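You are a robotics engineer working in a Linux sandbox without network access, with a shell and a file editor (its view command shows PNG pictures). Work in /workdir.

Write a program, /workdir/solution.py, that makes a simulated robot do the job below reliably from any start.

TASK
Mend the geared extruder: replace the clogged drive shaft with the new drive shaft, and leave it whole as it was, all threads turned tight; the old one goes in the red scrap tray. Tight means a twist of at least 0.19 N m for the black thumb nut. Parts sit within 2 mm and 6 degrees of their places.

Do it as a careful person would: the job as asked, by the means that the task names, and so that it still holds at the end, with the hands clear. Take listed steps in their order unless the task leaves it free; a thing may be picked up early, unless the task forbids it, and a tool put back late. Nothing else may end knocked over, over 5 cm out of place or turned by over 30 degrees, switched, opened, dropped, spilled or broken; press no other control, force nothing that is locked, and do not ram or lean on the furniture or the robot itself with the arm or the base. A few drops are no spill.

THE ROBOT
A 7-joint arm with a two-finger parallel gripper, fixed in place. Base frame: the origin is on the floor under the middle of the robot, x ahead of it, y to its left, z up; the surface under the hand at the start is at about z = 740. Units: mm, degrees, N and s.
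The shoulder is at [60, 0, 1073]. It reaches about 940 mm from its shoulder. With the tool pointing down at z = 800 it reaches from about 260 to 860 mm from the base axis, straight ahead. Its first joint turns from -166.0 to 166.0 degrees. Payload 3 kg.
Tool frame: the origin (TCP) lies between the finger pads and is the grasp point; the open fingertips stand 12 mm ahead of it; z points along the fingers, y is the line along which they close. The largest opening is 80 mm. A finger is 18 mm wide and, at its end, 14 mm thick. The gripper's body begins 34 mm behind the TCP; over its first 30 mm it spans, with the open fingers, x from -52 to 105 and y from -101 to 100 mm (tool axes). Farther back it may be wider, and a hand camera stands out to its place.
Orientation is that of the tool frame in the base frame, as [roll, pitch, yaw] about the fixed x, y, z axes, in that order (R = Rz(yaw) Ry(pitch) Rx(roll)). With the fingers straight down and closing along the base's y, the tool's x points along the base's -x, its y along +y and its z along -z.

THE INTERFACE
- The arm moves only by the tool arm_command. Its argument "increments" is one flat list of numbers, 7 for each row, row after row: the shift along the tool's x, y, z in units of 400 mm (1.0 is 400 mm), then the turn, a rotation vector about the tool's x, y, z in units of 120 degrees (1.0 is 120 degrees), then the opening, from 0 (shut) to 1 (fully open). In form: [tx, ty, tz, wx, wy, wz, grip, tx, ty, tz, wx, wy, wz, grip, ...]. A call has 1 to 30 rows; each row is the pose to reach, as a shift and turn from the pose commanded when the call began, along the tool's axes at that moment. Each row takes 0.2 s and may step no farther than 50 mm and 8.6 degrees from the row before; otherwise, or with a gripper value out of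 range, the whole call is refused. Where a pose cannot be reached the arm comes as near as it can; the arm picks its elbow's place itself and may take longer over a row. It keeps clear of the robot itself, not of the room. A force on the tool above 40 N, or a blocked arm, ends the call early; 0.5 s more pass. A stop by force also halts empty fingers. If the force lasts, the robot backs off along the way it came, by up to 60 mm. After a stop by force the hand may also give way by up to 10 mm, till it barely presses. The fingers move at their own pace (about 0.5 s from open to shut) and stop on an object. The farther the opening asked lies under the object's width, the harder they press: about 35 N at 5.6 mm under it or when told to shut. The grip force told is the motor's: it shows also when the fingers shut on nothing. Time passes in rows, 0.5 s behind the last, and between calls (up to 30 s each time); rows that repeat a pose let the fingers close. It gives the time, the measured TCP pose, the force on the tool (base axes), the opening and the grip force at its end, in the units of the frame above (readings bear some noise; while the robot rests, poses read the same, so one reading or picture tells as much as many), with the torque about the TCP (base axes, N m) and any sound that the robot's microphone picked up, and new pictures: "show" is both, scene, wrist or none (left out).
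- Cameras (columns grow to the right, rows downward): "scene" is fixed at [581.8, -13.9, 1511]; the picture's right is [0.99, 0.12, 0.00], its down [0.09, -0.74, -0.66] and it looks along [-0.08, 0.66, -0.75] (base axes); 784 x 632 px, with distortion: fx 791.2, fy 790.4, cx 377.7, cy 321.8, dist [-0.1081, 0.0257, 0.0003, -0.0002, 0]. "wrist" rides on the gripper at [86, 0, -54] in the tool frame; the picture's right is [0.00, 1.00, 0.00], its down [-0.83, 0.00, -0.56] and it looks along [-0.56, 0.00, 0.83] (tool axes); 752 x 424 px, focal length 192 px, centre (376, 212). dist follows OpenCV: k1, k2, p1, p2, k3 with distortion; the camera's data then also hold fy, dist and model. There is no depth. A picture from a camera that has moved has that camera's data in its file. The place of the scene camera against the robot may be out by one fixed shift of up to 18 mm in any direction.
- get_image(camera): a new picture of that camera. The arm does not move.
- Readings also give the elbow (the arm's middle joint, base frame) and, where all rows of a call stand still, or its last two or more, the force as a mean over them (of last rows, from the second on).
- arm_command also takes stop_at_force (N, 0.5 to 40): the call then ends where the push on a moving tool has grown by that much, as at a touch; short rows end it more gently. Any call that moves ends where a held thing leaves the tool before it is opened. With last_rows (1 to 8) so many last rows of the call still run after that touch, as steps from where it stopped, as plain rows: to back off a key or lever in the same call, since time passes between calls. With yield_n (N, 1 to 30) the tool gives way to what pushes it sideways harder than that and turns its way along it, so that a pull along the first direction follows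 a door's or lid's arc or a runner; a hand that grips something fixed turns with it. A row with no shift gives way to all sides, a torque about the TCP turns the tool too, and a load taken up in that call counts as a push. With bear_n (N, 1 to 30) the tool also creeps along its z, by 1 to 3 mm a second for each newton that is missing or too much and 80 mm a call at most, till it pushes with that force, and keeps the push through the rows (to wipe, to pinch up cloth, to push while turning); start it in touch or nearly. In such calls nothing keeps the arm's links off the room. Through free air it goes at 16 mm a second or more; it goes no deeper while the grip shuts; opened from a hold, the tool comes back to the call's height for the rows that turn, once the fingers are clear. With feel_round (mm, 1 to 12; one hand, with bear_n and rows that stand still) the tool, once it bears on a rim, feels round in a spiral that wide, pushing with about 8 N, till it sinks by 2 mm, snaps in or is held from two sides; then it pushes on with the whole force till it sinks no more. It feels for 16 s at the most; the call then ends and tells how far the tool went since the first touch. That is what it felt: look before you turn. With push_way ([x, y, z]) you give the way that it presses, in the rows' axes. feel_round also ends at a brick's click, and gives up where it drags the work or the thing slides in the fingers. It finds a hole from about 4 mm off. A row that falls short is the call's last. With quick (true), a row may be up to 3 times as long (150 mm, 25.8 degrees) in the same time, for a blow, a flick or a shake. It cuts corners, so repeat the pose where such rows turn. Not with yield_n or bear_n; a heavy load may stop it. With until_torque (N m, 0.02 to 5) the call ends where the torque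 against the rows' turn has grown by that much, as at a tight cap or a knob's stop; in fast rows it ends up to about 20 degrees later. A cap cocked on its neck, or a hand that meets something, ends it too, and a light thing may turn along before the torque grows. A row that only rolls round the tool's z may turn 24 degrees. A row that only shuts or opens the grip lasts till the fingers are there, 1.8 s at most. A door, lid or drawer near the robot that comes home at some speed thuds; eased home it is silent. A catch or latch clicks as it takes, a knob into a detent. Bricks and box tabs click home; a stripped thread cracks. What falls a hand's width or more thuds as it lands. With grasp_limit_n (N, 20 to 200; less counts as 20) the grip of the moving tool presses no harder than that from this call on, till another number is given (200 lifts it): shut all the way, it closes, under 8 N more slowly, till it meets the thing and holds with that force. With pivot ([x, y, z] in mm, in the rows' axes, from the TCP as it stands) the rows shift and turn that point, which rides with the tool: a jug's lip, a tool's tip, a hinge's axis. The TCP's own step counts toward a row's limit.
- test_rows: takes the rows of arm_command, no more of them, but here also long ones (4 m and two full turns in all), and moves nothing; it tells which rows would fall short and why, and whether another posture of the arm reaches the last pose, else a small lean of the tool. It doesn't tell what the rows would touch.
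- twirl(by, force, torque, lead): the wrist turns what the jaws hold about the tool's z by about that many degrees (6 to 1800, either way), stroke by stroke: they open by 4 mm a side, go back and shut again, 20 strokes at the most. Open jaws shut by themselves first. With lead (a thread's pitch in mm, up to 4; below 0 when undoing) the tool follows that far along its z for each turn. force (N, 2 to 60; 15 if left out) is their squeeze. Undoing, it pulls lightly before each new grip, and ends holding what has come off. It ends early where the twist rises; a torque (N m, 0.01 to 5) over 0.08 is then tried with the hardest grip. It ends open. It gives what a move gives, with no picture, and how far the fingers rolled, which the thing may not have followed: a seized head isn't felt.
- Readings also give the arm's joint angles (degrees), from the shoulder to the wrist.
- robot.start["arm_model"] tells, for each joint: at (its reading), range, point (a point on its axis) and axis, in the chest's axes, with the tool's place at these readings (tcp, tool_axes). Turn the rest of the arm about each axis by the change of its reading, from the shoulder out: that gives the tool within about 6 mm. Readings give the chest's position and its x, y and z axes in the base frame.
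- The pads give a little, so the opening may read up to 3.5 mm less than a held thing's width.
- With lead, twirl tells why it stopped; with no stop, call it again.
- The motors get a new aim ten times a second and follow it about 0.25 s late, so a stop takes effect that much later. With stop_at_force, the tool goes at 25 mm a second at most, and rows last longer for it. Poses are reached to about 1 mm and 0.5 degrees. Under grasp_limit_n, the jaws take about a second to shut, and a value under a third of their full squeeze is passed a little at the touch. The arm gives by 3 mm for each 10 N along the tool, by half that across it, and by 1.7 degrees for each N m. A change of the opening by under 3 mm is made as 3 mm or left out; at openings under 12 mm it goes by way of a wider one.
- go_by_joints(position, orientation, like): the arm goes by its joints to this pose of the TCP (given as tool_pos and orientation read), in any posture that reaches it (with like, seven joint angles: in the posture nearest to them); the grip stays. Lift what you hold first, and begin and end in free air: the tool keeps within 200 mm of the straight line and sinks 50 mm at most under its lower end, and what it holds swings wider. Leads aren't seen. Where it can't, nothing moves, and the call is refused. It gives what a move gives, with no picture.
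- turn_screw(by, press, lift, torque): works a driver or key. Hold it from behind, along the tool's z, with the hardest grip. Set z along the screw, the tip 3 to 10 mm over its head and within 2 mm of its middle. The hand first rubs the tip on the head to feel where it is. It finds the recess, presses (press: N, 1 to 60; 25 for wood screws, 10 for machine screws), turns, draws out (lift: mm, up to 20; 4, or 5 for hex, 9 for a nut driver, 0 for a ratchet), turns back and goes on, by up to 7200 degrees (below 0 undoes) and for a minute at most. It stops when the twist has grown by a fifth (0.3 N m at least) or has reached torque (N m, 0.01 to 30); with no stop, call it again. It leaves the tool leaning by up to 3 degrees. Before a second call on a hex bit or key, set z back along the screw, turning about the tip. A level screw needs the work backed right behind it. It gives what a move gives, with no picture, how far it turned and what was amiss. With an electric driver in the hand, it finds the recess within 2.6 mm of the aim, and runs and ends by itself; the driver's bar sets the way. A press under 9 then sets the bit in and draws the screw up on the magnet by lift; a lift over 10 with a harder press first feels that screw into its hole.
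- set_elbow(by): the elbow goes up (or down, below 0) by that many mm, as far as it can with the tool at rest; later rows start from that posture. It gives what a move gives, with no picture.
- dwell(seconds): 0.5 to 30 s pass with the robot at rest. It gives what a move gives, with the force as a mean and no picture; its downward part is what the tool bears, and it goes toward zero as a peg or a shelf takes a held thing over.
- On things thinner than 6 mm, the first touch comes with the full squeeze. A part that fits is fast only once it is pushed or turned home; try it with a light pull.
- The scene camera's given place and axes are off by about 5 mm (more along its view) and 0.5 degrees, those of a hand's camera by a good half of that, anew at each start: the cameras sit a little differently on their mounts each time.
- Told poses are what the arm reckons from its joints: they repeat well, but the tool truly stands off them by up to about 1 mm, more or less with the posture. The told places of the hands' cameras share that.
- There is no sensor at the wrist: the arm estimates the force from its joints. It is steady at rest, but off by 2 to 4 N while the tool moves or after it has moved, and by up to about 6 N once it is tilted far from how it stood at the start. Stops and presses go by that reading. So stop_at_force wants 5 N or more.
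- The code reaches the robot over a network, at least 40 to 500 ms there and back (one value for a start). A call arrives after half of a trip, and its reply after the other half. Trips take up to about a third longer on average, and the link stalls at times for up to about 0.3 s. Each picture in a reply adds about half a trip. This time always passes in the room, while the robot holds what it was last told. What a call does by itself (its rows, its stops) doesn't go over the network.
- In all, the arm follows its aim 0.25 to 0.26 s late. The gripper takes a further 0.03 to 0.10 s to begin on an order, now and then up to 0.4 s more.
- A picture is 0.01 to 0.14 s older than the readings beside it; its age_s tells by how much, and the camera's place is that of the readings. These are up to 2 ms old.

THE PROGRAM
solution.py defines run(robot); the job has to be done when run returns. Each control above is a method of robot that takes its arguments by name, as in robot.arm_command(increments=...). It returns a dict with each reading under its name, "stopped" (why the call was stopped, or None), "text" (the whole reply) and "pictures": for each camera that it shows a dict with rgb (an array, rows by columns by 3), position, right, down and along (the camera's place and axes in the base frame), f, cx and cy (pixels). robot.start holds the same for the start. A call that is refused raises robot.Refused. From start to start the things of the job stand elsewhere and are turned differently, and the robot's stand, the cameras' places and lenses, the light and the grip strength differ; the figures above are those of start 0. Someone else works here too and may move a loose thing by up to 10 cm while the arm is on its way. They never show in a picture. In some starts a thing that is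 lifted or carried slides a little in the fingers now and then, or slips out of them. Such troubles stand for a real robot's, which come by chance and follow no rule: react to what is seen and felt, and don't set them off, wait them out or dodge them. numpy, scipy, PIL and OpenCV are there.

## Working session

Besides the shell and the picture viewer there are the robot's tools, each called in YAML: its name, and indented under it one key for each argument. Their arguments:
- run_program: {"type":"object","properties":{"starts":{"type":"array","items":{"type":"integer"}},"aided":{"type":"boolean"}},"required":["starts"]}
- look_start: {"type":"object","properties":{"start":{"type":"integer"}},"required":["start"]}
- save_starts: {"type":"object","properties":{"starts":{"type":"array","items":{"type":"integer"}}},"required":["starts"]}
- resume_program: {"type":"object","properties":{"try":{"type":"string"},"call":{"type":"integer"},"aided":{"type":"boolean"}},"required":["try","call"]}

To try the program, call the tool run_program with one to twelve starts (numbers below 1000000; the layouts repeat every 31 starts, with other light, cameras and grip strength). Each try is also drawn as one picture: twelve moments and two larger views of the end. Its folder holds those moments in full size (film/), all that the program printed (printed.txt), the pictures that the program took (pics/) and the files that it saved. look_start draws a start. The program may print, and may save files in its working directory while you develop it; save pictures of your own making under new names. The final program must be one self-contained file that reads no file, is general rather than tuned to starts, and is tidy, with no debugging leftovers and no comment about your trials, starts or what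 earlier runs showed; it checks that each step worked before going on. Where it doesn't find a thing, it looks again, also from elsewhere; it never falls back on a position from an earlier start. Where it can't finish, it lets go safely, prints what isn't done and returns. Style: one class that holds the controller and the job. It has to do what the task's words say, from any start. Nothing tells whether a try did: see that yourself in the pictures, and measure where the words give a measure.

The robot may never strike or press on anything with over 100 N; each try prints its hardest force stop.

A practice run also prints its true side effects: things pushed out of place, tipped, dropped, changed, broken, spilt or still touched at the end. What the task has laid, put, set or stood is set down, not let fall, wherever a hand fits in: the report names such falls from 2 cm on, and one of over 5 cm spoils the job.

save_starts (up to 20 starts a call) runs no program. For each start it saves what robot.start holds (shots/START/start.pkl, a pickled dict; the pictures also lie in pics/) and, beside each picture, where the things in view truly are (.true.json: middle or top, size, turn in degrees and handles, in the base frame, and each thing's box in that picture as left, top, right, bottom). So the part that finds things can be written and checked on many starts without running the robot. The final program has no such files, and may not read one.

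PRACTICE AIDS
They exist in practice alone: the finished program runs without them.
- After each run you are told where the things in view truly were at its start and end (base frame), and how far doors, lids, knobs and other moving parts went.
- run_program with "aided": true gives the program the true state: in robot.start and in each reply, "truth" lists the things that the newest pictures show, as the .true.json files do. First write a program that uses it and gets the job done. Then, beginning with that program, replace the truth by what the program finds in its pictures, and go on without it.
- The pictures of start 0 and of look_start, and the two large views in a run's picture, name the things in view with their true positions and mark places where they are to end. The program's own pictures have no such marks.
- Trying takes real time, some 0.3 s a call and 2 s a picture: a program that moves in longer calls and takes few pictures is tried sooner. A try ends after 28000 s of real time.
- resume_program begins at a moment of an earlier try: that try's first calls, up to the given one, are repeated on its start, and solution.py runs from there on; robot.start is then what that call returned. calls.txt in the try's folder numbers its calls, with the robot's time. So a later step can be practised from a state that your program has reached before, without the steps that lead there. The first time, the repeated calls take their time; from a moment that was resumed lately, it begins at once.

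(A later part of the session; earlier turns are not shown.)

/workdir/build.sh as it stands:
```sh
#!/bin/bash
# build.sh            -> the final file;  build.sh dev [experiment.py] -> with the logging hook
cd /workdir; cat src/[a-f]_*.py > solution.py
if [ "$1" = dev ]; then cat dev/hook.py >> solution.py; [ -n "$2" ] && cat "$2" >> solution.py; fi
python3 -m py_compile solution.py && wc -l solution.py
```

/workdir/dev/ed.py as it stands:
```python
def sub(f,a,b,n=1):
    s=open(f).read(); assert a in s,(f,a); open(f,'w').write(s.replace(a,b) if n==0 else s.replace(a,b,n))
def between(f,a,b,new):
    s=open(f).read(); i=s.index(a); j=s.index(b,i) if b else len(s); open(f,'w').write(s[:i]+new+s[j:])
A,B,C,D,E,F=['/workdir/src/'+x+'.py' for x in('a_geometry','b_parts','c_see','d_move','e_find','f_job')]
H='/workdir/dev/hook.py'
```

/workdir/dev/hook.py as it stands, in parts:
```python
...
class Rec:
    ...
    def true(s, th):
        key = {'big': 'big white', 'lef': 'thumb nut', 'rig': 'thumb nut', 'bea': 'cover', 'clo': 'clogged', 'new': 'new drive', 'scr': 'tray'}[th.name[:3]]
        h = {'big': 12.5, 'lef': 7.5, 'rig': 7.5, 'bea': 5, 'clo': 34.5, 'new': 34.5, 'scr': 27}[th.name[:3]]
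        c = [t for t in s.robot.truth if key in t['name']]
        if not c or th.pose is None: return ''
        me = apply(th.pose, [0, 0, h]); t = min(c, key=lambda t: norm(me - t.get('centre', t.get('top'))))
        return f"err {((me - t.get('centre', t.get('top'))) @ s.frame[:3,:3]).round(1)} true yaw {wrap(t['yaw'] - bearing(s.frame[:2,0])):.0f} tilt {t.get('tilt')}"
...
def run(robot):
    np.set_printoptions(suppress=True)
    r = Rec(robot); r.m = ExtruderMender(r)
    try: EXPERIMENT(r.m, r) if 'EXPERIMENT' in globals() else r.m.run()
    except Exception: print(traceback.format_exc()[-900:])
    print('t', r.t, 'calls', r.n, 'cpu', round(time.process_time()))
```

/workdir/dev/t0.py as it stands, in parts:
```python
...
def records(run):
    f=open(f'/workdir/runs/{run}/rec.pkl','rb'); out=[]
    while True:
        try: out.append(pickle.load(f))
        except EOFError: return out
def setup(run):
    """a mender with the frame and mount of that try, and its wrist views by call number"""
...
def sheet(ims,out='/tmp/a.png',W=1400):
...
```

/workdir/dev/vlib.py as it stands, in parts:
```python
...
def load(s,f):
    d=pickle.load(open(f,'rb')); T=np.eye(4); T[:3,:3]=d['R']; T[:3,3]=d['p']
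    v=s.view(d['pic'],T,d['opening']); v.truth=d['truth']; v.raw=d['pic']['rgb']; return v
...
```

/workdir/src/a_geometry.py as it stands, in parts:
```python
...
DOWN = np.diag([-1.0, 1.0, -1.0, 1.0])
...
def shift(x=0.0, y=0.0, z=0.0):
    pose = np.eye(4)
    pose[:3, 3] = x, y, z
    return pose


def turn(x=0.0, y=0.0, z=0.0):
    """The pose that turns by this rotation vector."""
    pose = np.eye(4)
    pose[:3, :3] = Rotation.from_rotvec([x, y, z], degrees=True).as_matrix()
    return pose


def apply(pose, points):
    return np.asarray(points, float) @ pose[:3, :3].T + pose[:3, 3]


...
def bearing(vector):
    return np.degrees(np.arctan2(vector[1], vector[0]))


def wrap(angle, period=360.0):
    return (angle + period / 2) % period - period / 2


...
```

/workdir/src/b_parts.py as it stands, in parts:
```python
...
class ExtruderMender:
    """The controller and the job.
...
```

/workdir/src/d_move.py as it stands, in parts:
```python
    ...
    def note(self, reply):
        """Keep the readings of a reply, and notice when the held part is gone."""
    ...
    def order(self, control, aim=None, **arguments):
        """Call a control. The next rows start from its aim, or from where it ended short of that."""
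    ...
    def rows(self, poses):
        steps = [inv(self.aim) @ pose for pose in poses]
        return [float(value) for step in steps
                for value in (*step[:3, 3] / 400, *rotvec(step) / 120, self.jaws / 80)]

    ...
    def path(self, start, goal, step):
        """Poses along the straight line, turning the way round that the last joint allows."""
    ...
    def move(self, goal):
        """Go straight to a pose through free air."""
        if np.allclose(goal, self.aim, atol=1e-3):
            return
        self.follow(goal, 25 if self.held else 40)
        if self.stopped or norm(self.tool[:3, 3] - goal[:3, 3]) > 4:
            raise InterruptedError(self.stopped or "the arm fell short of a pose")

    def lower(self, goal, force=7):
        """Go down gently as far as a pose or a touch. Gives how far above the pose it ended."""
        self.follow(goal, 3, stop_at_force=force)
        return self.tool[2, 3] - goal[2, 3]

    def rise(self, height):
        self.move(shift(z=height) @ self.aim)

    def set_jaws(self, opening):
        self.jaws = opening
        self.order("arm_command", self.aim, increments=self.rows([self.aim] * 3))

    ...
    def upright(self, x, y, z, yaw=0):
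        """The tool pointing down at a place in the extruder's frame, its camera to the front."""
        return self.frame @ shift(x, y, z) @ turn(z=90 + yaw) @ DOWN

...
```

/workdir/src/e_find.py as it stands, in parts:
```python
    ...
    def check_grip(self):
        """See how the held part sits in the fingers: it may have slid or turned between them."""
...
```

```bash
cd /workdir/dev; sed -n '100,112p' ../runs/028_start1/log.txt | cut -c1-150; grep FRAME ../runs/028_start{0,1,16}/log.txt; sed -n '104,108p;149,153p' ../runs/028_start1/calls.txt | cut -c1-150; python3 - <<'E'
from t0 import *
rec=records('028_start0'); print(rec[151][2].keys()); print(rec[151][2]['text']); print(rec[180][2]['text']);print(rec[181][2]['text'])
E
```

```text
90 t555    move>follow arm_c [204.5  19.1  88.1] q7 -53.2 F [1.4, 1.2, 0.7] op 6.1  
91 t559    lower>follow arm_c [205.4  19.2  52.5] q7 -54.9 F [1.4, 1.5, 2.5] op 6.1 TOUCH 
92 t561    release>set_jaws arm_c [205.4  19.2  52.5] q7 -54.9 F [1.8, 1.5, 1.4] op 21.2  
93 t562    move>follow arm_c [205.2  19.8  87.9] q7 -53.5 F [1.2, 2.2, 2.8] op 21.2  
94 t563    move>follow arm_c [205.3  19.7 150. ] q7 -50.8 F [0.7, 0.8, 0.6] op 21.2  
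95 t565    move>follow arm_c [205.3  -8.2 149.6] q7 -34.7 F [1.4, 0.4, 0.4] op 21.2  
96 t565 SPOT clogged drive shaft [0.46, 0.39, 0.54, 0.46, 0.34, 0.34, 0.25, 0.3] [206.4  54.4  10.2] yaw 89.6 lean 92.8 err [ 0.7  4.4 -4.3] true yaw 
96 t565 CARRY new drive shaft fit_shaft
97 t571    move>follow arm_c [117.7 -71.5 150.2] q7 -12.9 F [0.2, -1.3, -0.4] op 21.2  
98 t572    move>follow arm_c [117.6 -71.2  91.8] q7 -13.5 F [1.0, 0.8, 0.6] op 21.2  
99 t572 CONFIRM new drive shaft [0.53, 0.53] [118.3 -71.7   0. ] yaw 0.0 lean 0.0 err [ 1.   1.9 -0.3] true yaw -5 tilt 0
100 t574    move>follow arm_c [118.5 -70.7  91.7] q7 -13.5 F [0.9, 1.5, -0.1] op 21.2  
101 t578    lower>follow arm_c [118.5 -71.2  56.2] q7 -13.9 F [0.8, -0.1, 0.3] op 21.2  
../runs/028_start0/log.txt:13 t32 FRAME [558.96 558.41 740.2 ] -45.1 [-0.44  1.57  3.06  0.05 -0.08  0.17]
../runs/028_start1/log.txt:13 t34 FRAME [ 487.98 -630.26  740.2 ] -135.04 [-1.9  -3.04  0.34 -0.11 -0.02 -0.07]
../runs/028_start16/log.txt:13 t34 FRAME [ 99.51 689.72 740.3 ] 0.0 [ 4.44 -1.15 -3.63  0.34  0.06  0.18]
104 583.3 s arm_command
105 584.5 s arm_command
106 584.8 s get_image
107 586.6 s arm_command
108 588.0 s arm_command
149 641.4 s arm_command
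150 642.6 s arm_command
151 642.9 s get_image
152 644.8 s arm_command
153 646.0 s arm_command
dict_keys(['stopped', 'text', 'time_s', 'tool_pos', 'orientation', 'contact_force', 'mean force', 'wrist_torque', 'opening', 'gripper_force', 'joint angles', 'elbow', 'chest position', 'chest axes', 'fingers rolled', 'strokes', 'truth', 'pictures'])
time_s: 770.5
tool_pos: [514.6, 602.4, 812.2]
orientation: [179.3, -0.1, -89.8]
contact_force: [0.6, 0.2, 0.0]
mean force: [0.34, 0.02, 0.04]
wrist_torque: [0.05, -0.11, -0.06]
opening: 40.9
gripper_force: 0.1
joint angles: [40.9, 58.3, 17.9, 68.9, -17.8, 56.0, -29.3]
elbow: [277.9, 221.9, 1172.0]
chest position: [-0.3, -0.0, 1073.0]
chest axes: [[1.0, 0.0, 0.0], [0.0, 1.0, 0.0], [0.0, 0.0, 1.0]]
fingers rolled: 260.0
strokes: 4
stopped: the twist at the wrist rose to the torque asked for
time_s: 1075.4
tool_pos: [602.0, 515.6, 811.4]
orientation: [-179.7, -0.6, 118.6]
contact_force: [-0.4, 0.2, 1.3]
mean force: [-0.13, 0.12, 1.17]
wrist_torque: [0.06, 0.01, -0.02]
opening: 40.9
gripper_force: 0.0
joint angles: [48.9, 55.2, -7.8, 72.7, 8.8, 52.8, 100.5]
elbow: [269.0, 223.0, 1186.0]
chest position: [-0.3, -0.0, 1073.0]
chest axes: [[1.0, 0.0, 0.0], [0.0, 1.0, 0.0], [0.0, 0.0, 1.0]]
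fingers rolled: 499.0
strokes: 8
time_s: 1106.2
tool_pos: [602.2, 514.5, 811.6]
orientation: [180.0, 0.4, -132.8]
contact_force: [0.2, 0.3, 0.5]
mean force: [0.27, 0.34, 0.49]
wrist_torque: [0.01, -0.03, 0.03]
opening: 40.3
gripper_force: 0.0
joint angles: [35.9, 55.0, 10.6, 73.6, -10.9, 52.0, 1.5]
elbow: [297.9, 191.1, 1188.0]
chest position: [-0.3, -0.0, 1073.0]
chest axes: [[1.0, 0.0, 0.0], [0.0, 1.0, 0.0], [0.0, 0.0, 1.0]]
fingers rolled: 61.0
strokes: 4
stopped: the twist at the wrist rose to the torque asked for
```

```bash
cd /workdir/dev; python3 - <<'E'
from ed import *
sub(H,"    r = Rec(robot); r.m = ExtruderMender(r)\n","""    r = Rec(robot)
    if 'arm_model' not in r.start: r.start = {**r.start, 'arm_model': {'point': [[60.3, 0, 0]]}}
    r.m = ExtruderMender(r)
""")
E
cat > x1.py <<'E'

def EXPERIMENT(m, r):
    t = r.start['time_s']
    if t < 650:
        m.frame = shift(487.98, -630.26, 740.2) @ turn(z=-135.04); m.mount = np.array([-1.9, -3.04, 0.34, -0.11, -0.02, -0.07])
        m.held = m.new; m.grip = shift(z=56) @ DOWN; m.jaws = 0; m.note(r.start)
        pose = m.frame @ shift(z=16) @ turn(z=bearing((inv(m.frame) @ m.new.pose)[:2, 0]))
        for x, y in [(0, 0)] + [(d, 0) for d in (.8, -.8, 1.6, -1.6)] + [(0, d) for d in (.8, -.8, 1.6, -1.6)] + [(0, 0)]:
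            p = m.frame @ shift(x, y) @ inv(m.frame) @ pose
            m.move(shift(z=14) @ p @ m.grip)
            h = m.lower(shift(z=-4) @ p @ m.grip) - 4
            print((x, y), round(h, 1), apply(inv(m.frame), m.tool[:3, 3]).round(1))
            m.rise(20 - h); m.check_grip()
        for x, y in [(2.5, 0), (0, 3), (-2, -2)]:
            p = m.frame @ shift(x, y) @ inv(m.frame) @ pose
            m.move(shift(z=12) @ p @ m.grip)
            o = m.order('arm_command', increments=m.rows([m.aim] * 5), bear_n=8, feel_round=4)
            print((x, y), apply(inv(m.frame), m.tool[:3, 3]).round(1), o['time_s'], o['text'].split('chest axes')[1][50:])
            m.rise(20); m.check_grip()
    else:
        m.frame = shift(558.96, 558.41, 740.2) @ turn(z=-45.1)
        o = m.order('twirl', by=1800, force=30, lead=1, torque=0.25); print(o['fingers rolled'], o['stopped'], o['wrist_torque'])
        yaw = lambda: [t['yaw'] for t in r.get_image(camera='wrist')['truth'] if 'thumb' in t['name']]
        print(yaw())
        m.jaws = 41; m.move(m.upright(-62, -0.5, 70, 60))
        for k in range(2):
            m.set_jaws(0); o = m.order('dwell', seconds=0.5); print('shut', o['wrist_torque'], o['opening'], yaw())
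            for i in range(12):
                g = m.aim @ turn(z=3)
                o = m.order('arm_command', g, increments=m.rows([g] * 4)); print(i, o['wrist_torque'][2], round(bearing(m.tool[:2, 0]), 1), o['opening'], yaw())
                if abs(o['wrist_torque'][2]) > .38: break
            m.set_jaws(41); o = m.order('dwell', seconds=0.5); print('open', o['wrist_torque'], o['opening'], yaw())
E
cd ..; ./build.sh dev dev/x1.py
```

```text
1103 solution.py
```

resume_program:
  try: "028_start1"
  call: 105
  aided: true

```text
start 1: the program ran to its end; ended at 666 s after 47 calls; force stops 0; side effects: ex shaft is still touched; picture: runs/029_start1/film.png
truly, at the start (base frame, mm): idler bearing middle [472.0, -614.0, 775.0], turned -135.0 degrees; new drive shaft middle [353.0, -661.0, 775.0], turned -140.0 degrees; green bearing cover middle [488.0, -629.0, 791.0], turned -135.0 degrees; small white gear middle [517.0, -658.0, 807.0], turned -45.0 degrees; big white gear middle [488.0, -629.0, 808.0], turned -135.0 degrees; black thumb nut middle [532.0, -585.0, 803.0], turned -135.0 degrees; black thumb nut middle [444.0, -673.0, 803.0], turned -135.0 degrees; clogged drive shaft middle [488.0, -629.0, 790.0], turned -135.0 degrees; red scrap tray top [354.0, -785.0, 744.0], turned -135.0 degrees
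truly, at the end (base frame, mm): idler bearing middle [472.0, -613.0, 775.0], turned -135.0 degrees; new drive shaft middle [483.0, -630.0, 805.0], turned -150.0 degrees; green bearing cover middle [503.0, -446.0, 745.0], turned -46.0 degrees; small white gear middle [517.0, -658.0, 807.0], turned -45.0 degrees; big white gear middle [415.0, -556.0, 752.0], turned -135.0 degrees; black thumb nut middle [480.0, -508.0, 747.0], turned 35.0 degrees; black thumb nut middle [335.0, -591.0, 747.0], turned 65.0 degrees; clogged drive shaft middle [353.0, -787.0, 753.0], turned -134.0 degrees; red scrap tray top [354.0, -786.0, 744.0], turned -135.0 degrees; orange shaft holder middle [619.0, -520.0, 747.0], turned -135.0 degrees; red scrap tray middle [354.0, -786.0, 754.0], turned -135.0 degrees; leaflet middle [703.0, -744.0, 873.0], turned -142.0 degrees; narrow terminal block middle [718.0, -399.0, 754.0], turned -135.0 degrees; white thumb nut middle [799.0, -453.0, 747.0], turned -135.0 degrees; brown pizza box inner wall middle [163.0, -841.0, 741.0], turned to 0.0 degrees (shut 90.0, open 0.0); white plug holder middle [757.0, -361.0, 745.0], turned -135.0 degrees
truly, parts that move: brown pizza box inner wall turns from 90 (shut) to 0 (open) degrees: 0 at the start, 0 to 0 on the way, 0 at the end; brown pizza box wall top turns from 90 (shut) to 0 (open) degrees: -0 at the start, -0 to -0 on the way, -0 at the end; brown pizza box left front ear turns from 90 (shut) to 0 (open) degrees: -0 at the start, -0 to -0 on the way, -0 at the end; brown pizza box front wall turns from 90 (shut) to 0 (open) degrees: -0 at the start, -0 to -0 on the way, -0 at the end; brown pizza box right front ear turns from 90 (shut) to 0 (open) degrees: -0 at the start, -0 to -0 on the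 way, -0 at the end
(0, 0) -0.2 [-0.1  0.3 71.8]
(0.8, 0) -0.2 [ 0.4  1.5 71.7]
(-0.8, 0) 9.9 [-1.   0.3 82. ]
(1.6, 0) 9.3 [ 1.1  0.  81.8]
(-1.6, 0) 10.2 [-2.1  0.  82.1]
(0, 0.8) -0.6 [-0.1  0.7 71.5]
(0, -0.8) 10.9 [-1.  -2.2 83.3]
(0, 1.6) -0.5 [-0.2  2.  71.6]
(0, -1.6) 11.4 [ 0.2 -1.6 83.4]
(0, 0) 9.5 [-0.8  0.  82. ]
(2.5, 0) [ 0.5  0.5 71.6] 643.5 0]]
stopped in row 5: it sank and bears again, or is held from two sides; the commanded pose is now the measured one
(0, 3) [ 1.2  0.1 70.3] 665.0 002, 1.0]]
Traceback (most recent call last):
  File "solution.py", line 1069, in run
    try: EXPERIMENT(r.m, r) if 'EXPERIMENT' in globals() else r.m.run()
         ~~~~~~~~~~^^^^^^^^
  File "solution.py", line 1090, in EXPERIMENT
    m.rise(20); m.check_grip()
    ~~~~~~^^^^
  File "solution.py", line 553, in rise
    self.move(shift(z=height) @ self.aim)
    ~~~~~~~~~^^^^^^^^^^^^^^^^^^^^^^^^^^^^
  File "solution.py", line 545, in move
    raise InterruptedError(self.stopped or "the arm fell short of a pose")
InterruptedError: the arm fell short of a pose

t 666.2 calls 47 cpu 5
```

resume_program:
  try: "028_start0"
  call: 150
  aided: true

```text
start 0: the program ran to its end; ended at 810 s after 47 calls; force stops 0; side effects: none; picture: runs/030_start0/film.png
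truly, at the start (base frame, mm): idler bearing middle [543.0, 543.0, 775.0], turned -45.0 degrees; new drive shaft middle [370.0, 605.0, 775.0], turned -26.0 degrees; green bearing cover middle [559.0, 559.0, 791.0], turned -45.0 degrees; small white gear middle [587.0, 587.0, 807.0], turned 45.0 degrees; big white gear middle [559.0, 559.0, 808.0], turned -45.0 degrees; black thumb nut middle [515.0, 602.0, 803.0], turned -45.0 degrees; black thumb nut middle [602.0, 515.0, 803.0], turned -45.0 degrees; clogged drive shaft middle [559.0, 559.0, 790.0], turned -45.0 degrees; red scrap tray top [714.0, 424.0, 744.0], turned -45.0 degrees; orange shaft holder middle [449.0, 689.0, 747.0], turned -45.0 degrees
truly, at the end (base frame, mm): idler bearing middle [543.0, 543.0, 775.0], turned -45.0 degrees; new drive shaft middle [559.0, 559.0, 790.0], turned -31.0 degrees; green bearing cover middle [559.0, 559.0, 791.0], turned -45.0 degrees; small white gear middle [587.0, 587.0, 807.0], turned 45.0 degrees; big white gear middle [486.0, 485.0, 752.0], turned -45.0 degrees; black thumb nut middle [515.0, 602.0, 803.0], turned 127.0 degrees; black thumb nut middle [552.0, 438.0, 747.0], turned 107.0 degrees; clogged drive shaft middle [715.0, 423.0, 753.0], turned -45.0 degrees; red scrap tray top [715.0, 425.0, 744.0], turned -45.0 degrees; orange shaft holder middle [449.0, 689.0, 747.0], turned -45.0 degrees; leaflet middle [716.0, 787.0, 873.0], turned -45.0 degrees; narrow terminal block middle [328.0, 789.0, 754.0], turned -45.0 degrees; red scrap tray middle [715.0, 425.0, 754.0], turned -45.0 degrees; wide terminal block middle [304.0, 813.0, 754.0], turned -45.0 degrees; white thumb nut middle [382.0, 870.0, 747.0], turned -45.0 degrees; white plug holder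 middle [290.0, 827.0, 745.0], turned -45.0 degrees
truly, parts that move: brown pizza box inner wall turns from 90 (shut) to 0 (open) degrees: 0 at the start, 0 to 0 on the way, 0 at the end; brown pizza box wall top turns from 90 (shut) to 0 (open) degrees: -0 at the start, -0 to -0 on the way, -0 at the end; brown pizza box left front ear turns from 90 (shut) to 0 (open) degrees: -0 at the start, -0 to -0 on the way, -0 at the end; brown pizza box front wall turns from 90 (shut) to 0 (open) degrees: -0 at the start, -0 to -0 on the way, -0 at the end; brown pizza box right front ear turns from 90 (shut) to 0 (open) degrees: -0 at the start, -0 to -0 on the way, -0 at the end
260.0 the twist at the wrist rose to the torque asked for [0.02, 0.04, 0.12]
[141.0, 107.0, -45.0]
shut [-0.01, 0.11, -0.31] 26.4 [141.0, 107.0, -45.0]
0 0.17 -77.8 26.0 [141.0, 107.0, -45.0]
1 0.06 -81.1 26.0 [141.0, 107.0, -45.0]
2 0.17 -83.8 25.7 [141.0, 107.0, -45.0]
3 0.41 -86.6 25.7 [139.0, 107.0, -45.0]
open [0.14, -0.24, 0.07] 40.9 [139.0, 107.0, -45.0]
shut [0.38, -0.2, 0.22] 25.7 [139.0, 107.0, -45.0]
0 0.07 -89.7 25.7 [137.0, 107.0, -45.0]
1 0.21 -92.6 25.7 [134.0, 107.0, -45.0]
2 0.33 -95.4 26.0 [132.0, 107.0, -45.0]
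3 0.23 -98.4 26.0 [130.0, 107.0, -45.0]
4 0.38 -101.4 26.0 [128.0, 107.0, -45.0]
5 0.34 -104.6 26.4 [128.0, 107.0, -45.0]
6 0.18 -107.4 26.4 [128.0, 107.0, -45.0]
7 0.12 -110.7 26.4 [127.0, 107.0, -45.0]
8 0.32 -113.8 26.4 [127.0, 107.0, -45.0]
9 0.12 -116.7 26.4 [127.0, 107.0, -45.0]
10 0.03 -119.8 26.4 [127.0, 107.0, -45.0]
11 0.21 -123.3 26.0 [127.0, 107.0, -45.0]
open [-0.06, 0.15, 0.17] 40.9 [127.0, 107.0, -45.0]
t 809.4 calls 47 cpu 1
```

```bash
cd /workdir/dev; python3 - <<'E'
from t0 import *
for run in ('028_start0','028_start1','028_start16','029_start1','030_start0'):
    rec=records(run); T=np.array([o['wrist_torque'] for n,k,o in rec if n=='arm_command' and not isinstance(o,str) and o['gripper_force']<1] or [[0,0,0]]); print(run,len(T),T.mean(0),T.std(0))
rec=records('030_start0')
for n,k,o in rec[3:12]:
    if n!='get_image': print(n,o['wrist_torque'],o['contact_force'],o.get('mean force'),o['gripper_force'])
print(rec[4][2]['text'])
E
tail -12 ../runs/029_start1/log.txt | cut -c1-250
cat > x2.py <<'E'

def EXPERIMENT(m, r):
        m.frame = shift(558.96, 558.41, 740.2) @ turn(z=-45.1)
        o = m.order('twirl', by=1800, force=30, lead=1, torque=0.25); print(o['fingers rolled'], o['stopped'], o['wrist_torque'])
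        yaw = lambda: [t['yaw'] for t in r.get_image(camera='wrist')['truth'] if 'thumb' in t['name']][0]
        def tz(n=12):
            a = [m.order('arm_command', m.aim, increments=m.rows([m.aim]))['wrist_torque'][2] for _ in range(n)]
            return round(np.mean(a), 3), round(np.std(a), 3), yaw()
        m.jaws = 41; m.move(m.upright(-62, -0.5, 70, 60)); print('open', tz())
        g = m.aim @ turn(z=3); m.move(g); print('open fw', tz())
        m.set_jaws(0); print('shut', tz())
        for i in range(10):
            g = m.aim @ turn(z=2.5)
            o = m.order('arm_command', g, increments=m.rows([g] * 2)); print(i, round(bearing(m.tool[:2, 0]), 1), o['opening'], tz())
        m.set_jaws(41); print('open', tz())
E
cd ..; ./build.sh dev dev/x2.py
```

```text
028_start0 82 [ 0.05 -0.09  0.05] [0.1  0.1  0.09]
028_start1 47 [0.1  0.03 0.07] [0.09 0.08 0.07]
028_start16 64 [-0.05 -0.05  0.03] [0.11 0.09 0.08]
029_start1 1 [0. 0. 0.] [0. 0. 0.]
030_start0 3 [ 0.03 -0.07  0.03] [0.08 0.15 0.13]
arm_command [0.0, -0.09, -0.14] [-0.5, 0.7, 0.4] None 0.0
arm_command [0.15, -0.46, -0.06] [-2.0, 0.6, 0.4] [-1.01, 0.3, 0.82] 35.3
dwell [-0.01, 0.11, -0.31] [0.1, 1.0, 1.0] [-1.39, -0.22, 1.29] 34.1
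arm_command [-0.07, 0.11, 0.17] [-0.1, -1.8, 2.3] [0.66, 0.24, 1.12] 34.5
arm_command [0.05, -0.31, 0.06] [-0.8, -0.1, 0.0] [0.03, 0.91, 0.12] 35.2
arm_command [0.04, -0.38, 0.17] [-0.6, 1.6, 0.6] [0.04, 1.04, 0.7] 34.9
time_s: 773.3
tool_pos: [514.8, 602.0, 810.2]
orientation: [179.8, 0.0, -75.1]
contact_force: [-2.0, 0.6, 0.4]
mean force: [-1.01, 0.3, 0.82]
wrist_torque: [0.15, -0.46, -0.06]
opening: 26.4
gripper_force: 35.3
joint angles: [39.5, 58.7, 20.1, 69.2, -20.7, 55.7, -42.6]
elbow: [281.9, 218.9, 1171.0]
joints allow a turn about the tool's z of: [180.0, -180.0]
chest position: [-0.3, -0.0, 1073.0]
chest axes: [[1.0, 0.0, 0.0], [0.0, 1.0, 0.0], [0.0, 0.0, 1.0]]
36 t632 GRIP new drive shaft [0.57, 0.57, 0.56, 0.53, 0.55] moved [0.1 0.2 0.5] [-0.2  0.7 -1.3] err [ 0.6  2.  -0.6] true yaw -15 tilt 2
37 t634    move>follow arm_c [-0.8 -0.4 85.2] q7 0.0 F [1.2, 1.1, -0.2] op 6.1  
38 t636    lower>follow arm_c [-0.8  0.  82. ] q7 0.0 F [0.1, 0.8, 1.4] op 6.1 TOUCH 
39 t637    move>follow arm_c [-1.  -0.2 92.3] q7 0.1 F [1.0, 0.8, -1.3] op 6.1  
40 t637 GRIP new drive shaft [0.48, 0.48, 0.51, 0.44, 0.38] moved [-0.2 -0.4 -0.3] [ 0.3 -0.3  1.9] err [ 0.8  2.3 -0.2] true yaw -16 tilt 1
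41 t639    move>follow arm_c [ 1.8 -1.  83.6] q7 -2.2 F [1.4, -0.2, -1.0] op 6.1  
42 t644    run>EXPERIMENT arm_c [ 0.5  0.5 71.6] q7 -2.5 F [0.5, -0.1, 0.4] op 6.1 stopped in row 5: it sank and bears again, or is held from t 
43 t645    move>follow arm_c [ 0.7  0.5 91.6] q7 -2.4 F [0.5, -0.6, -1.4] op 6.1  
44 t645 GRIP new drive shaft [0.55, 0.52, 0.55, 0.51, 0.43] moved [ 0.   0.2 -0.1] [-0.2  0.  -1.1] err [0.6 2.3 0.2] true yaw -14 tilt 1
45 t647    move>follow arm_c [-0.9  2.4 83.7] q7 -0.8 F [1.5, -0.7, -1.0] op 6.1  
46 t665    run>EXPERIMENT arm_c [ 1.2  0.1 70.3] q7 -1.3 F [5.6, 2.3, 5.4] op 6.1  
47 t666    move>follow arm_c [ 4.  -2.1 85.1] q7 -1.1 F [-0.2, 1.1, -0.5] op 6.1  
1086 solution.py
```

resume_program:
  try: "028_start0"
  call: 150
  aided: true

```text
start 0: the program ran to its end; ended at 932 s after 197 calls; force stops 0; side effects: none; picture: runs/031_start0/film.png
truly, at the start (base frame, mm): idler bearing middle [543.0, 543.0, 775.0], turned -45.0 degrees; new drive shaft middle [370.0, 605.0, 775.0], turned -26.0 degrees; green bearing cover middle [559.0, 559.0, 791.0], turned -45.0 degrees; small white gear middle [587.0, 587.0, 807.0], turned 45.0 degrees; big white gear middle [559.0, 559.0, 808.0], turned -45.0 degrees; black thumb nut middle [515.0, 602.0, 803.0], turned -45.0 degrees; black thumb nut middle [602.0, 515.0, 803.0], turned -45.0 degrees; clogged drive shaft middle [559.0, 559.0, 790.0], turned -45.0 degrees; red scrap tray top [714.0, 424.0, 744.0], turned -45.0 degrees; orange shaft holder middle [449.0, 689.0, 747.0], turned -45.0 degrees
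truly, at the end (base frame, mm): idler bearing middle [543.0, 543.0, 775.0], turned -45.0 degrees; new drive shaft middle [559.0, 559.0, 790.0], turned -31.0 degrees; green bearing cover middle [559.0, 559.0, 791.0], turned -45.0 degrees; small white gear middle [587.0, 587.0, 807.0], turned 45.0 degrees; big white gear middle [486.0, 485.0, 752.0], turned -45.0 degrees; black thumb nut middle [515.0, 602.0, 803.0], turned 127.0 degrees; black thumb nut middle [552.0, 438.0, 747.0], turned 107.0 degrees; clogged drive shaft middle [715.0, 423.0, 753.0], turned -45.0 degrees; red scrap tray top [715.0, 425.0, 744.0], turned -45.0 degrees; orange shaft holder middle [449.0, 689.0, 747.0], turned -45.0 degrees; leaflet middle [716.0, 787.0, 873.0], turned -45.0 degrees; narrow terminal block middle [328.0, 789.0, 754.0], turned -45.0 degrees; red scrap tray middle [715.0, 425.0, 754.0], turned -45.0 degrees; wide terminal block middle [304.0, 813.0, 754.0], turned -45.0 degrees; white thumb nut middle [382.0, 870.0, 747.0], turned -45.0 degrees; white plug holder middle [290.0, 827.0, 745.0], turned -45.0 degrees
261.0 the twist at the wrist rose to the torque asked for [0.05, -0.1, 0.05]
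open (np.float64(0.073), np.float64(0.009), 145.0)
open fw (np.float64(0.002), np.float64(0.009), 145.0)
shut (np.float64(-0.055), np.float64(0.079), 145.0)
0 -80.0 25.7 (np.float64(0.083), np.float64(0.063), 144.0)
1 -82.7 25.7 (np.float64(0.031), np.float64(0.088), 142.0)
2 -85.1 25.7 (np.float64(0.079), np.float64(0.144), 140.0)
3 -87.5 25.7 (np.float64(-0.079), np.float64(0.115), 138.0)
4 -90.0 25.7 (np.float64(0.038), np.float64(0.148), 136.0)
5 -92.5 25.7 (np.float64(0.185), np.float64(0.135), 134.0)
6 -94.9 25.7 (np.float64(0.168), np.float64(0.136), 132.0)
7 -97.2 26.0 (np.float64(0.226), np.float64(0.165), 130.0)
8 -100.0 26.0 (np.float64(0.161), np.float64(0.12), 128.0)
9 -102.3 26.0 (np.float64(0.157), np.float64(0.13), 127.0)
open (np.float64(-0.054), np.float64(0.012), 127.0)
t 932.1 calls 197 cpu 1
```

```bash
cd /workdir/dev; python3 - <<'E'
from t0 import *
rec=records('031_start0'); T=[o['wrist_torque'][2] for n,k,o in rec if n=='arm_command']
print(np.array(T[-92:-14]).reshape(6,13))
E
cat > x2.py <<'E'

def EXPERIMENT(m, r):
        m.frame = shift(558.96, 558.41, 740.2) @ turn(z=-45.1)
        yaw = lambda: [t['yaw'] for t in r.get_image(camera='wrist')['truth'] if 'thumb' in t['name']][0]
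        def tz(n=8):
            a = [m.order('arm_command', m.aim, increments=m.rows([m.aim]))['wrist_torque'][2] for _ in range(n)]
            return f'{np.mean(a):.2f} {np.std(a):.2f} {yaw()}'
        m.jaws = 41; g = m.aim @ turn(z=3); m.move(g); print('open fw', tz())
        m.set_jaws(0); print('shut', tz())
        for i in range(8):
            g = m.aim @ turn(z=2.5)
            o = m.order('arm_command', g, increments=m.rows([g] * 2)); print(i, round(bearing(m.tool[:2, 0]), 1), o['opening'], tz())
        for lim in (.3, .4, .5, .6, .8):
            gs = [m.aim @ turn(z=1.5 * i) for i in range(1, 21)]
            o = m.order('arm_command', gs[-1], increments=m.rows(gs), until_torque=lim); print(lim, round(bearing(m.tool[:2, 0]), 1), o['stopped'], o['wrist_torque'], yaw())
            m.set_jaws(41); m.move(m.upright(-62, -0.5, 70, 0)); m.set_jaws(0)
        for i in range(12):
            g = m.aim @ turn(z=-3)
            o = m.order('arm_command', g, increments=m.rows([g] * 2)); print(i, round(bearing(m.tool[:2, 0]), 1), o['opening'], tz())
        m.set_jaws(41); print('open', tz())
E
cd ..; ./build.sh dev dev/x2.py
```

```text
[[ 0.07  0.27  0.22  0.03 -0.14 -0.01  0.   -0.09 -0.11  0.18  0.07 -0.15  0.35]
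 [ 0.1   0.25  0.43  0.15  0.13  0.17  0.35  0.15  0.04  0.17  0.35  0.26  0.08]
 [-0.06  0.58  0.15  0.18  0.3   0.01  0.38 -0.07  0.36  0.18  0.11  0.26  0.15]
 [ 0.    0.63  0.55  0.1   0.16  0.09  0.1   0.44  0.07  0.38  0.35  0.31  0.15]
 [ 0.01  0.15  0.37  0.06 -0.04  0.17  0.16  0.17  0.22  0.31  0.08 -0.03  0.21]
 [ 0.25  0.4   0.21  0.06 -0.03  0.07  0.26  0.28  0.11  0.14  0.37 -0.05  0.33]]
1091 solution.py
```

resume_program:
  try: "028_start0"
  call: 32
  aided: true

```text
start 0: the program ran to its end; ended at 322 s after 255 calls; force stops 0; side effects: none; picture: runs/032_start0/film.png
truly, at the start (base frame, mm): idler bearing middle [543.0, 543.0, 775.0], turned -45.0 degrees; new drive shaft middle [370.0, 605.0, 775.0], turned -26.0 degrees; green bearing cover middle [559.0, 559.0, 791.0], turned -45.0 degrees; small white gear middle [587.0, 587.0, 807.0], turned 45.0 degrees; big white gear middle [559.0, 559.0, 808.0], turned -45.0 degrees; black thumb nut middle [515.0, 602.0, 803.0], turned -45.0 degrees; black thumb nut middle [602.0, 515.0, 803.0], turned -45.0 degrees; clogged drive shaft middle [559.0, 559.0, 790.0], turned -45.0 degrees; red scrap tray top [714.0, 424.0, 744.0], turned -45.0 degrees; orange shaft holder middle [449.0, 689.0, 747.0], turned -45.0 degrees
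truly, at the end (base frame, mm): idler bearing middle [543.0, 543.0, 775.0], turned -45.0 degrees; new drive shaft middle [370.0, 605.0, 775.0], turned -26.0 degrees; green bearing cover middle [559.0, 559.0, 791.0], turned -45.0 degrees; small white gear middle [587.0, 587.0, 807.0], turned 45.0 degrees; big white gear middle [486.0, 485.0, 752.0], turned -45.0 degrees; black thumb nut middle [515.0, 602.0, 803.0], turned -55.0 degrees; black thumb nut middle [602.0, 515.0, 803.0], turned -45.0 degrees; clogged drive shaft middle [559.0, 558.0, 790.0], turned -45.0 degrees; red scrap tray top [714.0, 424.0, 744.0], turned -45.0 degrees; orange shaft holder middle [449.0, 689.0, 747.0], turned -45.0 degrees; leaflet middle [716.0, 787.0, 873.0], turned -45.0 degrees; narrow terminal block middle [328.0, 789.0, 754.0], turned -45.0 degrees; red scrap tray middle [714.0, 424.0, 754.0], turned -45.0 degrees; wide terminal block middle [304.0, 813.0, 754.0], turned -45.0 degrees; white plug holder middle [290.0, 827.0, 745.0], turned -45.0 degrees; blue fuse middle [277.0, 840.0, 753.0], turned -45.0 degrees
truly, parts that move: brown pizza box inner wall turns from 90 (shut) to 0 (open) degrees: 0 at the start, 0 to 0 on the way, 0 at the end
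open fw 0.09 0.02 -45.0
shut 0.04 0.03 -45.0
0 -140.4 26.4 0.19 0.03 -47.0
1 -142.9 26.4 -0.04 0.04 -49.0
2 -145.4 26.4 0.09 0.04 -52.0
3 -148.0 26.4 0.12 0.05 -54.0
4 -150.4 26.4 -0.06 0.08 -56.0
5 -152.7 26.4 0.04 0.08 -57.0
6 -155.3 26.4 0.01 0.11 -59.0
7 -157.8 26.0 -0.07 0.07 -59.0
0.3 -162.5 stopped in row 4: the torque grew by the amount asked; the commanded pose is now the measured one [0.15, -0.19, 0.12] -59.0
0.4 -150.0 stopped in row 11: the torque grew by the amount asked; the commanded pose is now the measured one [0.05, -0.09, 0.02] -73.0
0.5 -149.8 stopped in row 11: the torque grew by the amount asked; the commanded pose is now the measured one [0.36, -0.17, -0.06] -74.0
0.6 -159.2 stopped in row 18: the torque grew by the amount asked; the commanded pose is now the measured one [-0.25, -0.14, 0.12] -79.0
0.8 -164.3 None [-0.08, -0.15, 0.56] -81.0
0 -132.4 26.0 0.05 0.15 -81.0
1 -129.1 26.0 0.14 0.11 -81.0
2 -126.6 25.7 -0.07 0.07 -81.0
3 -123.7 25.7 0.02 0.15 -80.0
4 -120.7 25.7 -0.03 0.16 -77.0
5 -117.6 25.7 -0.07 0.08 -74.0
6 -114.6 25.7 -0.15 0.07 -71.0
7 -111.6 25.7 -0.06 0.07 -68.0
8 -108.4 25.7 -0.01 0.09 -65.0
9 -105.4 25.7 0.06 0.12 -61.0
10 -102.0 25.7 0.05 0.06 -58.0
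11 -99.3 25.7 -0.12 0.08 -55.0
open -0.11 0.01 -55.0
t 321.7 calls 255 cpu 2
```

```bash
cd /workdir/dev; grep -il "crack" ../runs/03[0-2]*/log.txt ../runs/028*/log.txt; python3 - <<'E'
from t0 import *
for run in ('028_start0','028_start16','032_start0'):
    print(run,{l for n,k,o in records(run) if isinstance(o,dict) for l in o.get('text','').split('\n') if not re.match(r'time_s|tool_pos|orient|contact_f|mean f|wrist_t|opening|gripper_f|joint|elbow|chest|fingers r|strokes|stopped in row|age_s|picture|truth',l)}.__repr__()[:900])
E
cat > x2.py <<'E'

def EXPERIMENT(m, r):
        m.frame = shift(558.96, 558.41, 740.2) @ turn(z=-45.1)
        x = apply(inv(m.frame), m.tool[:3, 3])[0]; x = -62 if x < 0 else 61.6
        def yaw():
            return min((t for t in r.get_image(camera='wrist')['truth'] if 'black thumb' in t['name']), key=lambda t: norm(t['centre'] - m.tool[:3, 3]))['yaw']
        if r.start['time_s'] > 600:
            o = m.order('twirl', by=180, force=30, lead=1); print(o['fingers rolled'], o['stopped'])
        m.jaws = 41; rng = np.random.default_rng(int(r.start['time_s']))
        for lim in (.12, .12, .16, .16, .2, .2, .25, .25, .3, .3, .35, .35, .4, .4, .45, .45, .5):
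            m.move(m.upright(x, -0.3, 70, rng.uniform(0, 30))); a = yaw(); m.set_jaws(0); op = m.opening; b = yaw()
            gs = [m.aim @ turn(z=1.5 * i) for i in range(1, 26)]
            o = m.order('arm_command', gs[-1], increments=m.rows(gs), until_torque=lim)
            print(lim, 'op', op, m.opening, 'row', (re.findall(r'row (\d+)', m.stopped) or ['-'])[0], 'yaw', a, b, yaw(), o['wrist_torque'][2], 'crack' in o['text'] or '')
            m.set_jaws(41)
E
cd ..; ./build.sh dev dev/x2.py
```

```text
028_start0 {'stopped: it has come off its thread and is still held', 'taken', 'stopped: the twist at the wrist rose to the torque asked for'}
028_start16 {'stopped: it has come off its thread and is still held', 'taken', 'stopped: the twist at the wrist rose to the torque asked for'}
032_start0 {'taken'}
1086 solution.py
```

resume_program:
  try: "028_start0"
  call: 32
  aided: true

```text
start 0: the program ran to its end; ended at 213 s after 119 calls; force stops 0; side effects: none; picture: runs/033_start0/film.png
truly, at the start (base frame, mm): idler bearing middle [543.0, 543.0, 775.0], turned -45.0 degrees; new drive shaft middle [370.0, 605.0, 775.0], turned -26.0 degrees; green bearing cover middle [559.0, 559.0, 791.0], turned -45.0 degrees; small white gear middle [587.0, 587.0, 807.0], turned 45.0 degrees; big white gear middle [559.0, 559.0, 808.0], turned -45.0 degrees; black thumb nut middle [515.0, 602.0, 803.0], turned -45.0 degrees; black thumb nut middle [602.0, 515.0, 803.0], turned -45.0 degrees; clogged drive shaft middle [559.0, 559.0, 790.0], turned -45.0 degrees; red scrap tray top [714.0, 424.0, 744.0], turned -45.0 degrees; orange shaft holder middle [449.0, 689.0, 747.0], turned -45.0 degrees
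truly, at the end (base frame, mm): idler bearing middle [543.0, 543.0, 775.0], turned -45.0 degrees; new drive shaft middle [370.0, 605.0, 775.0], turned -26.0 degrees; green bearing cover middle [559.0, 559.0, 791.0], turned -45.0 degrees; small white gear middle [587.0, 587.0, 807.0], turned 45.0 degrees; big white gear middle [486.0, 485.0, 752.0], turned -45.0 degrees; black thumb nut middle [515.0, 602.0, 803.0], turned -82.0 degrees; black thumb nut middle [602.0, 515.0, 803.0], turned -45.0 degrees; clogged drive shaft middle [559.0, 558.0, 790.0], turned -45.0 degrees; red scrap tray top [714.0, 424.0, 744.0], turned -45.0 degrees; orange shaft holder middle [449.0, 689.0, 747.0], turned -45.0 degrees; leaflet middle [716.0, 787.0, 873.0], turned -45.0 degrees; narrow terminal block middle [328.0, 789.0, 754.0], turned -45.0 degrees; red scrap tray middle [714.0, 424.0, 754.0], turned -45.0 degrees; wide terminal block middle [304.0, 813.0, 754.0], turned -45.0 degrees; white thumb nut middle [382.0, 870.0, 747.0], turned -45.0 degrees; white plug holder middle [290.0, 827.0, 745.0], turned -45.0 degrees
0.12 op 26.4 26.4 row 3 yaw -45.0 -45.0 -46.0 0.06 
0.12 op 26.4 26.4 row 3 yaw -46.0 -46.0 -50.0 0.11 
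0.16 op 26.4 26.0 row 5 yaw -50.0 -50.0 -55.0 0.02 
0.16 op 26.4 26.4 row 3 yaw -55.0 -55.0 -56.0 -0.11 
0.2 op 26.4 26.4 row 3 yaw -56.0 -56.0 -57.0 -0.11 
0.2 op 25.7 25.7 row 3 yaw -57.0 -57.0 -58.0 -0.09 
0.25 op 26.0 25.7 row 4 yaw -58.0 -58.0 -60.0 -0.16 
0.25 op 26.4 26.4 row 2 yaw -60.0 -60.0 -59.0 -0.17 
0.3 op 26.0 25.7 row 5 yaw -59.0 -59.0 -59.0 0.13 
0.3 op 25.7 25.7 row 9 yaw -59.0 -59.0 -69.0 -0.16 
0.35 op 26.4 26.0 row 25 yaw -69.0 -69.0 -80.0 0.17 
0.35 op 26.4 25.7 row 7 yaw -80.0 -80.0 -80.0 0.07 
0.4 op 26.4 25.7 row 7 yaw -80.0 -80.0 -80.0 0.24 
0.4 op 26.0 26.0 row 3 yaw -80.0 -80.0 -80.0 0.03 
0.45 op 26.4 25.7 row 13 yaw -80.0 -80.0 -81.0 0.24 
0.45 op 25.7 26.0 row 3 yaw -81.0 -81.0 -81.0 -0.02 
0.5 op 26.4 25.7 row 15 yaw -81.0 -81.0 -82.0 0.05 
t 212.6 calls 119 cpu 2
```

resume_program:
  try: "028_start0"
  call: 150
  aided: true

```text
start 0: the program ran to its end; ended at 904 s after 120 calls; force stops 0; side effects: none; picture: runs/034_start0/film.png
truly, at the start (base frame, mm): idler bearing middle [543.0, 543.0, 775.0], turned -45.0 degrees; new drive shaft middle [370.0, 605.0, 775.0], turned -26.0 degrees; green bearing cover middle [559.0, 559.0, 791.0], turned -45.0 degrees; small white gear middle [587.0, 587.0, 807.0], turned 45.0 degrees; big white gear middle [559.0, 559.0, 808.0], turned -45.0 degrees; black thumb nut middle [515.0, 602.0, 803.0], turned -45.0 degrees; black thumb nut middle [602.0, 515.0, 803.0], turned -45.0 degrees; clogged drive shaft middle [559.0, 559.0, 790.0], turned -45.0 degrees; red scrap tray top [714.0, 424.0, 744.0], turned -45.0 degrees; orange shaft holder middle [449.0, 689.0, 747.0], turned -45.0 degrees
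truly, at the end (base frame, mm): idler bearing middle [543.0, 543.0, 775.0], turned -45.0 degrees; new drive shaft middle [559.0, 559.0, 790.0], turned -31.0 degrees; green bearing cover middle [559.0, 558.0, 791.0], turned -45.0 degrees; small white gear middle [587.0, 587.0, 807.0], turned 45.0 degrees; big white gear middle [486.0, 485.0, 752.0], turned -45.0 degrees; black thumb nut middle [515.0, 602.0, 803.0], turned 126.0 degrees; black thumb nut middle [552.0, 438.0, 747.0], turned 107.0 degrees; clogged drive shaft middle [715.0, 423.0, 753.0], turned -45.0 degrees; red scrap tray top [715.0, 425.0, 744.0], turned -45.0 degrees; orange shaft holder middle [449.0, 689.0, 747.0], turned -45.0 degrees; leaflet middle [716.0, 787.0, 873.0], turned -45.0 degrees; red scrap tray middle [715.0, 425.0, 754.0], turned -45.0 degrees; white thumb nut middle [382.0, 870.0, 747.0], turned -45.0 degrees; white plug holder middle [290.0, 827.0, 745.0], turned -45.0 degrees
180.0 None
0.12 op 26.0 25.7 row - yaw -127.0 -127.0 -165.0 0.03 
0.12 op 26.0 26.0 row 24 yaw -165.0 -165.0 162.0 0.08 
0.16 op 26.0 26.0 row 3 yaw 162.0 162.0 161.0 -0.06 
0.16 op 26.4 26.4 row 5 yaw 161.0 161.0 156.0 0.08 
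0.2 op 26.0 26.0 row 3 yaw 156.0 156.0 154.0 -0.07 
0.2 op 26.4 26.0 row 3 yaw 154.0 155.0 154.0 -0.04 
0.25 op 26.0 25.7 row 12 yaw 154.0 154.0 144.0 0.11 
0.25 op 26.4 25.7 row 7 yaw 144.0 144.0 143.0 -0.11 
0.3 op 25.7 25.7 row 3 yaw 143.0 143.0 142.0 -0.22 
0.3 op 26.0 26.0 row 3 yaw 142.0 142.0 140.0 0.04 
0.35 op 26.0 26.0 row 25 yaw 140.0 140.0 131.0 0.24 
0.35 op 26.4 26.4 row 2 yaw 131.0 131.0 131.0 0.0 
0.4 op 26.4 26.0 row 14 yaw 131.0 131.0 130.0 -0.12 
0.4 op 26.4 26.4 row 3 yaw 130.0 130.0 130.0 -0.29 
0.45 op 26.0 26.0 row 21 yaw 130.0 130.0 129.0 -0.02 
0.45 op 26.4 26.0 row 18 yaw 129.0 129.0 128.0 0.12 
0.5 op 26.4 26.4 row - yaw 128.0 128.0 126.0 0.46 
t 903.6 calls 120 cpu 2
```

```bash
cd /workdir/dev; cat t1.py | head -30; python3 - <<'E'
from t0 import *
for d in sorted(glob.glob('/workdir/shots/*'),key=lambda d:int(d.split('/')[-1]) if d.split('/')[-1].isdigit() else 999):
    T=[]
    for f in glob.glob(d+'/**/*.true.json',recursive=True):
        j=json.load(open(f)); T+= j if isinstance(j,list) else j.get('things',[])
    c=[t for t in T if 'bearing cover' in t['name']]
    if not c: print(d,'none'); continue
    c=c[0]; p=[t for t in T if 'small white' in t['name']][0]
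    ey=np.subtract(p['centre'],c['centre'])[:2]; yaw=bearing(ey)-90; yaw=c['yaw']+180*round((yaw-c['yaw'])/180)
    F=shift(*c['centre'][:2],740)@turn(z=yaw)
    g=lambda k:[(*apply(inv(F),t.get('centre',t.get('top'))).round().astype(int).tolist(),round(wrap(t['yaw']-yaw)),t.get('tilt')) for t in T if k in t['name']][:1]
    sh=np.array([60,0]); print(d.split('/')[-1],'az',round(bearing(F[:2,3]-sh)),'r',round(norm(F[:2,3]-sh)),'rel',round(wrap(yaw+90-bearing(F[:2,3]-sh))),'card',*g('leaflet'),[t['size'] for t in T if 'leaflet' in t['name']][:1],'shaft',*[x[:2] for x in g('new drive')],'tray',*[x[:2] for x in g('red scrap')])
E
```

```text
from t0 import *
WHOLE.spots=placed(COVER,shift(z=46)).spots[[0,1,6,7]]
for st in range(int(sys.argv[1]),31,2):
    d=pickle.load(open(f'/workdir/shots/{st}/start.pkl','rb')); s=S(); t=time.time()
    tr={t['name']:t for t in json.load(open(f'/workdir/shots/{st}/pics/000_scene.true.json'))['things']}
    v=s.view(d['pictures']['scene'])
    cells=grid(np.arange(-500,950,4),np.arange(-950,950,4)); r=norm(cells[:,:2]-[60,0],axis=1); cells=cells[(r>300)&(r<900)]
    c=s.search(WHOLE,[shift(z=740)@turn(z=y) for y in range(0,360,8)],cells,v,[],2.0); t1=time.time()-t
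    f=[s.fit(WHOLE,p,[v],[],(8,8,8,1,1,4),reaches=(6,4,2.5,1.5)) for p in c[:6]]
    b=max(f,key=lambda x:x[0]); g=tr['big white gear']
    print(st,len(c),[round(x[0],2) for x in f],(b[1][:3,3]-g['centre']+[0,0,68]).round(),round(bearing(b[1][:2,0])),g['yaw'],round(t1,1),round(time.time()-t,1),flush=True)
0 az 48 r 749 rel -3 card [] shaft (-166, -101) tray (205, 14)
1 az -56 r 761 rel 11 card [] shaft (118, -73) tray (205, 16)
2 az 48 r 749 rel -3 card [] shaft (122, 59) tray (205, 14)
3 az 48 r 749 rel -3 card [] shaft (93, -100) tray (205, 14)
4 az 44 r 747 rel 1 card [] shaft (-105, -105) tray (154, 20)
5 az 91 r 690 rel -1 card [] shaft (124, 49) tray (205, 15)
6 az 87 r 741 rel 3 card [] shaft (-150, -47) tray (12, -106)
7 az 83 r 745 rel 7 card [] shaft (33, -148) tray (205, 15)
8 az 87 r 691 rel 3 card [] shaft (77, 92) tray (205, 15)
9 az 87 r 691 rel 3 card [] shaft (-218, 74) tray (205, 15)
10 az 52 r 753 rel -7 card [] shaft (-121, -108) tray (205, 16)
11 az 95 r 693 rel -5 card [] shaft (26, -167) tray (205, 15)
12 az 44 r 648 rel 1 card [] shaft (-115, 142) tray (-10, 126)
13 az 91 r 640 rel -1 card [] shaft (6, 163) tray (205, 15)
14 az 87 r 691 rel 3 card [] shaft (-57, -108) tray (205, 15)
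15 az 53 r 654 rel -8 card [] shaft (-229, -54) tray (204, 15)
16 az 87 r 691 rel 3 card [] shaft (-230, -53) tray (205, 15)
17 az 53 r 654 rel -8 card [] shaft (151, -120) tray (204, 15)
18 az 11 r 539 rel -11 card [] shaft (-186, -94) tray (60, 121)
19 az 95 r 693 rel -5 card [] shaft (-130, -101) tray (205, 15)
20 az 91 r 690 rel -1 card [] shaft (-44, -132) tray (205, 15)
21 az 95 r 742 rel -5 card [] shaft (-43, -133) tray (205, 15)
22 az 48 r 749 rel -3 card [] shaft (-112, -98) tray (205, 14)
23 az 48 r 749 rel -3 card [] shaft (55, 89) tray (205, 14)
24 az 91 r 640 rel -1 card [] shaft (129, -133) tray (205, 15)
25 az -56 r 761 rel 11 card [] shaft (45, -120) tray (206, 15)
26 az 95 r 742 rel -5 card [] shaft (121, -66) tray (205, 15)
27 az 36 r 657 rel 9 card [] shaft (-110, -132) tray (206, 15)
28 az 91 r 740 rel -1 card [] shaft (98, -137) tray (205, 15)
29 az 36 r 657 rel 9 card [] shaft (-101, 100) tray (206, 15)
30 az 49 r 649 rel -4 card [] shaft (21, 103) tray (-16, -103)
```

```bash
cd /workdir/dev; python3 - <<'E'
from t0 import *
import os
seen={}
def walk(o):
    if isinstance(o,dict):
        if 'name' in o and ('centre' in o or 'top' in o): yield o
        else:
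            for v in o.values(): yield from walk(v)
    elif isinstance(o,(list,tuple)):
        for v in o: yield from walk(v)
for d in sorted(glob.glob('/workdir/runs/*')):
    st=int(d.split('start')[1])
    if st in seen: continue
    T=[]
    for f in glob.glob(d+'/**/*.json',recursive=True)[:40]: T+=list(walk(json.load(open(f))))
    for f in glob.glob(d+'/*.pkl')[:12]:
        try:
            if f.endswith('rec.pkl'): T+=list(walk(records(os.path.basename(d))))
            else: T+=list(walk(pickle.load(open(f,'rb'))))
        except Exception as e: pass
    L=[t for t in T if 'leaflet' in t['name']]; c=[t for t in T if 'idler' in t['name']]; p=[t for t in T if 'small white' in t['name']]
    if L and c and p:
        c,p=c[0],p[0]; yaw=c['yaw']; F=shift(*p['centre'][:2],740)@turn(z=yaw)@shift(y=-40.5); seen[st]=1
        print(st,apply(inv(F),L[0]['centre']).round(),wrap(L[0]['yaw']-yaw),{k:v for k,v in L[0].items() if k not in('name','centre','yaw')})
m,V=setup('028_start0'); 
ks=[k for k in V if k<12]; print(ks)
m1,V1=setup('028_start1')
sheet([(255*(v.rgb.clip(0,255)/255)**.8).astype('u1')[:,30:730] for v in (V[ks[0]],V[ks[3]],V1[ks[0]],V1[ks[3]])])
E
```

```text
0 [-50. 273. 133.] 0.0 {'size': [420.0, 193.0, 265.0], 'tilt': 0, 'foot_top_z': [740.0, 1005.0]}
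1 [-71. 233. 133.] -7.0 {'size': [420.0, 193.0, 265.0], 'tilt': 0, 'foot_top_z': [740.0, 1005.0]}
13 [-31. 304. 133.] -4.0 {'size': [420.0, 193.0, 265.0], 'tilt': 0, 'foot_top_z': [740.0, 1005.0]}
16 [-53. 302. 133.] -5.0 {'size': [420.0, 193.0, 265.0], 'tilt': 0, 'foot_top_z': [740.0, 1005.0]}
23 [-89. 230. 133.] 1.0 {'size': [420.0, 193.0, 265.0], 'tilt': 0, 'foot_top_z': [740.0, 1005.0]}
[3, 5, 8, 10]
```

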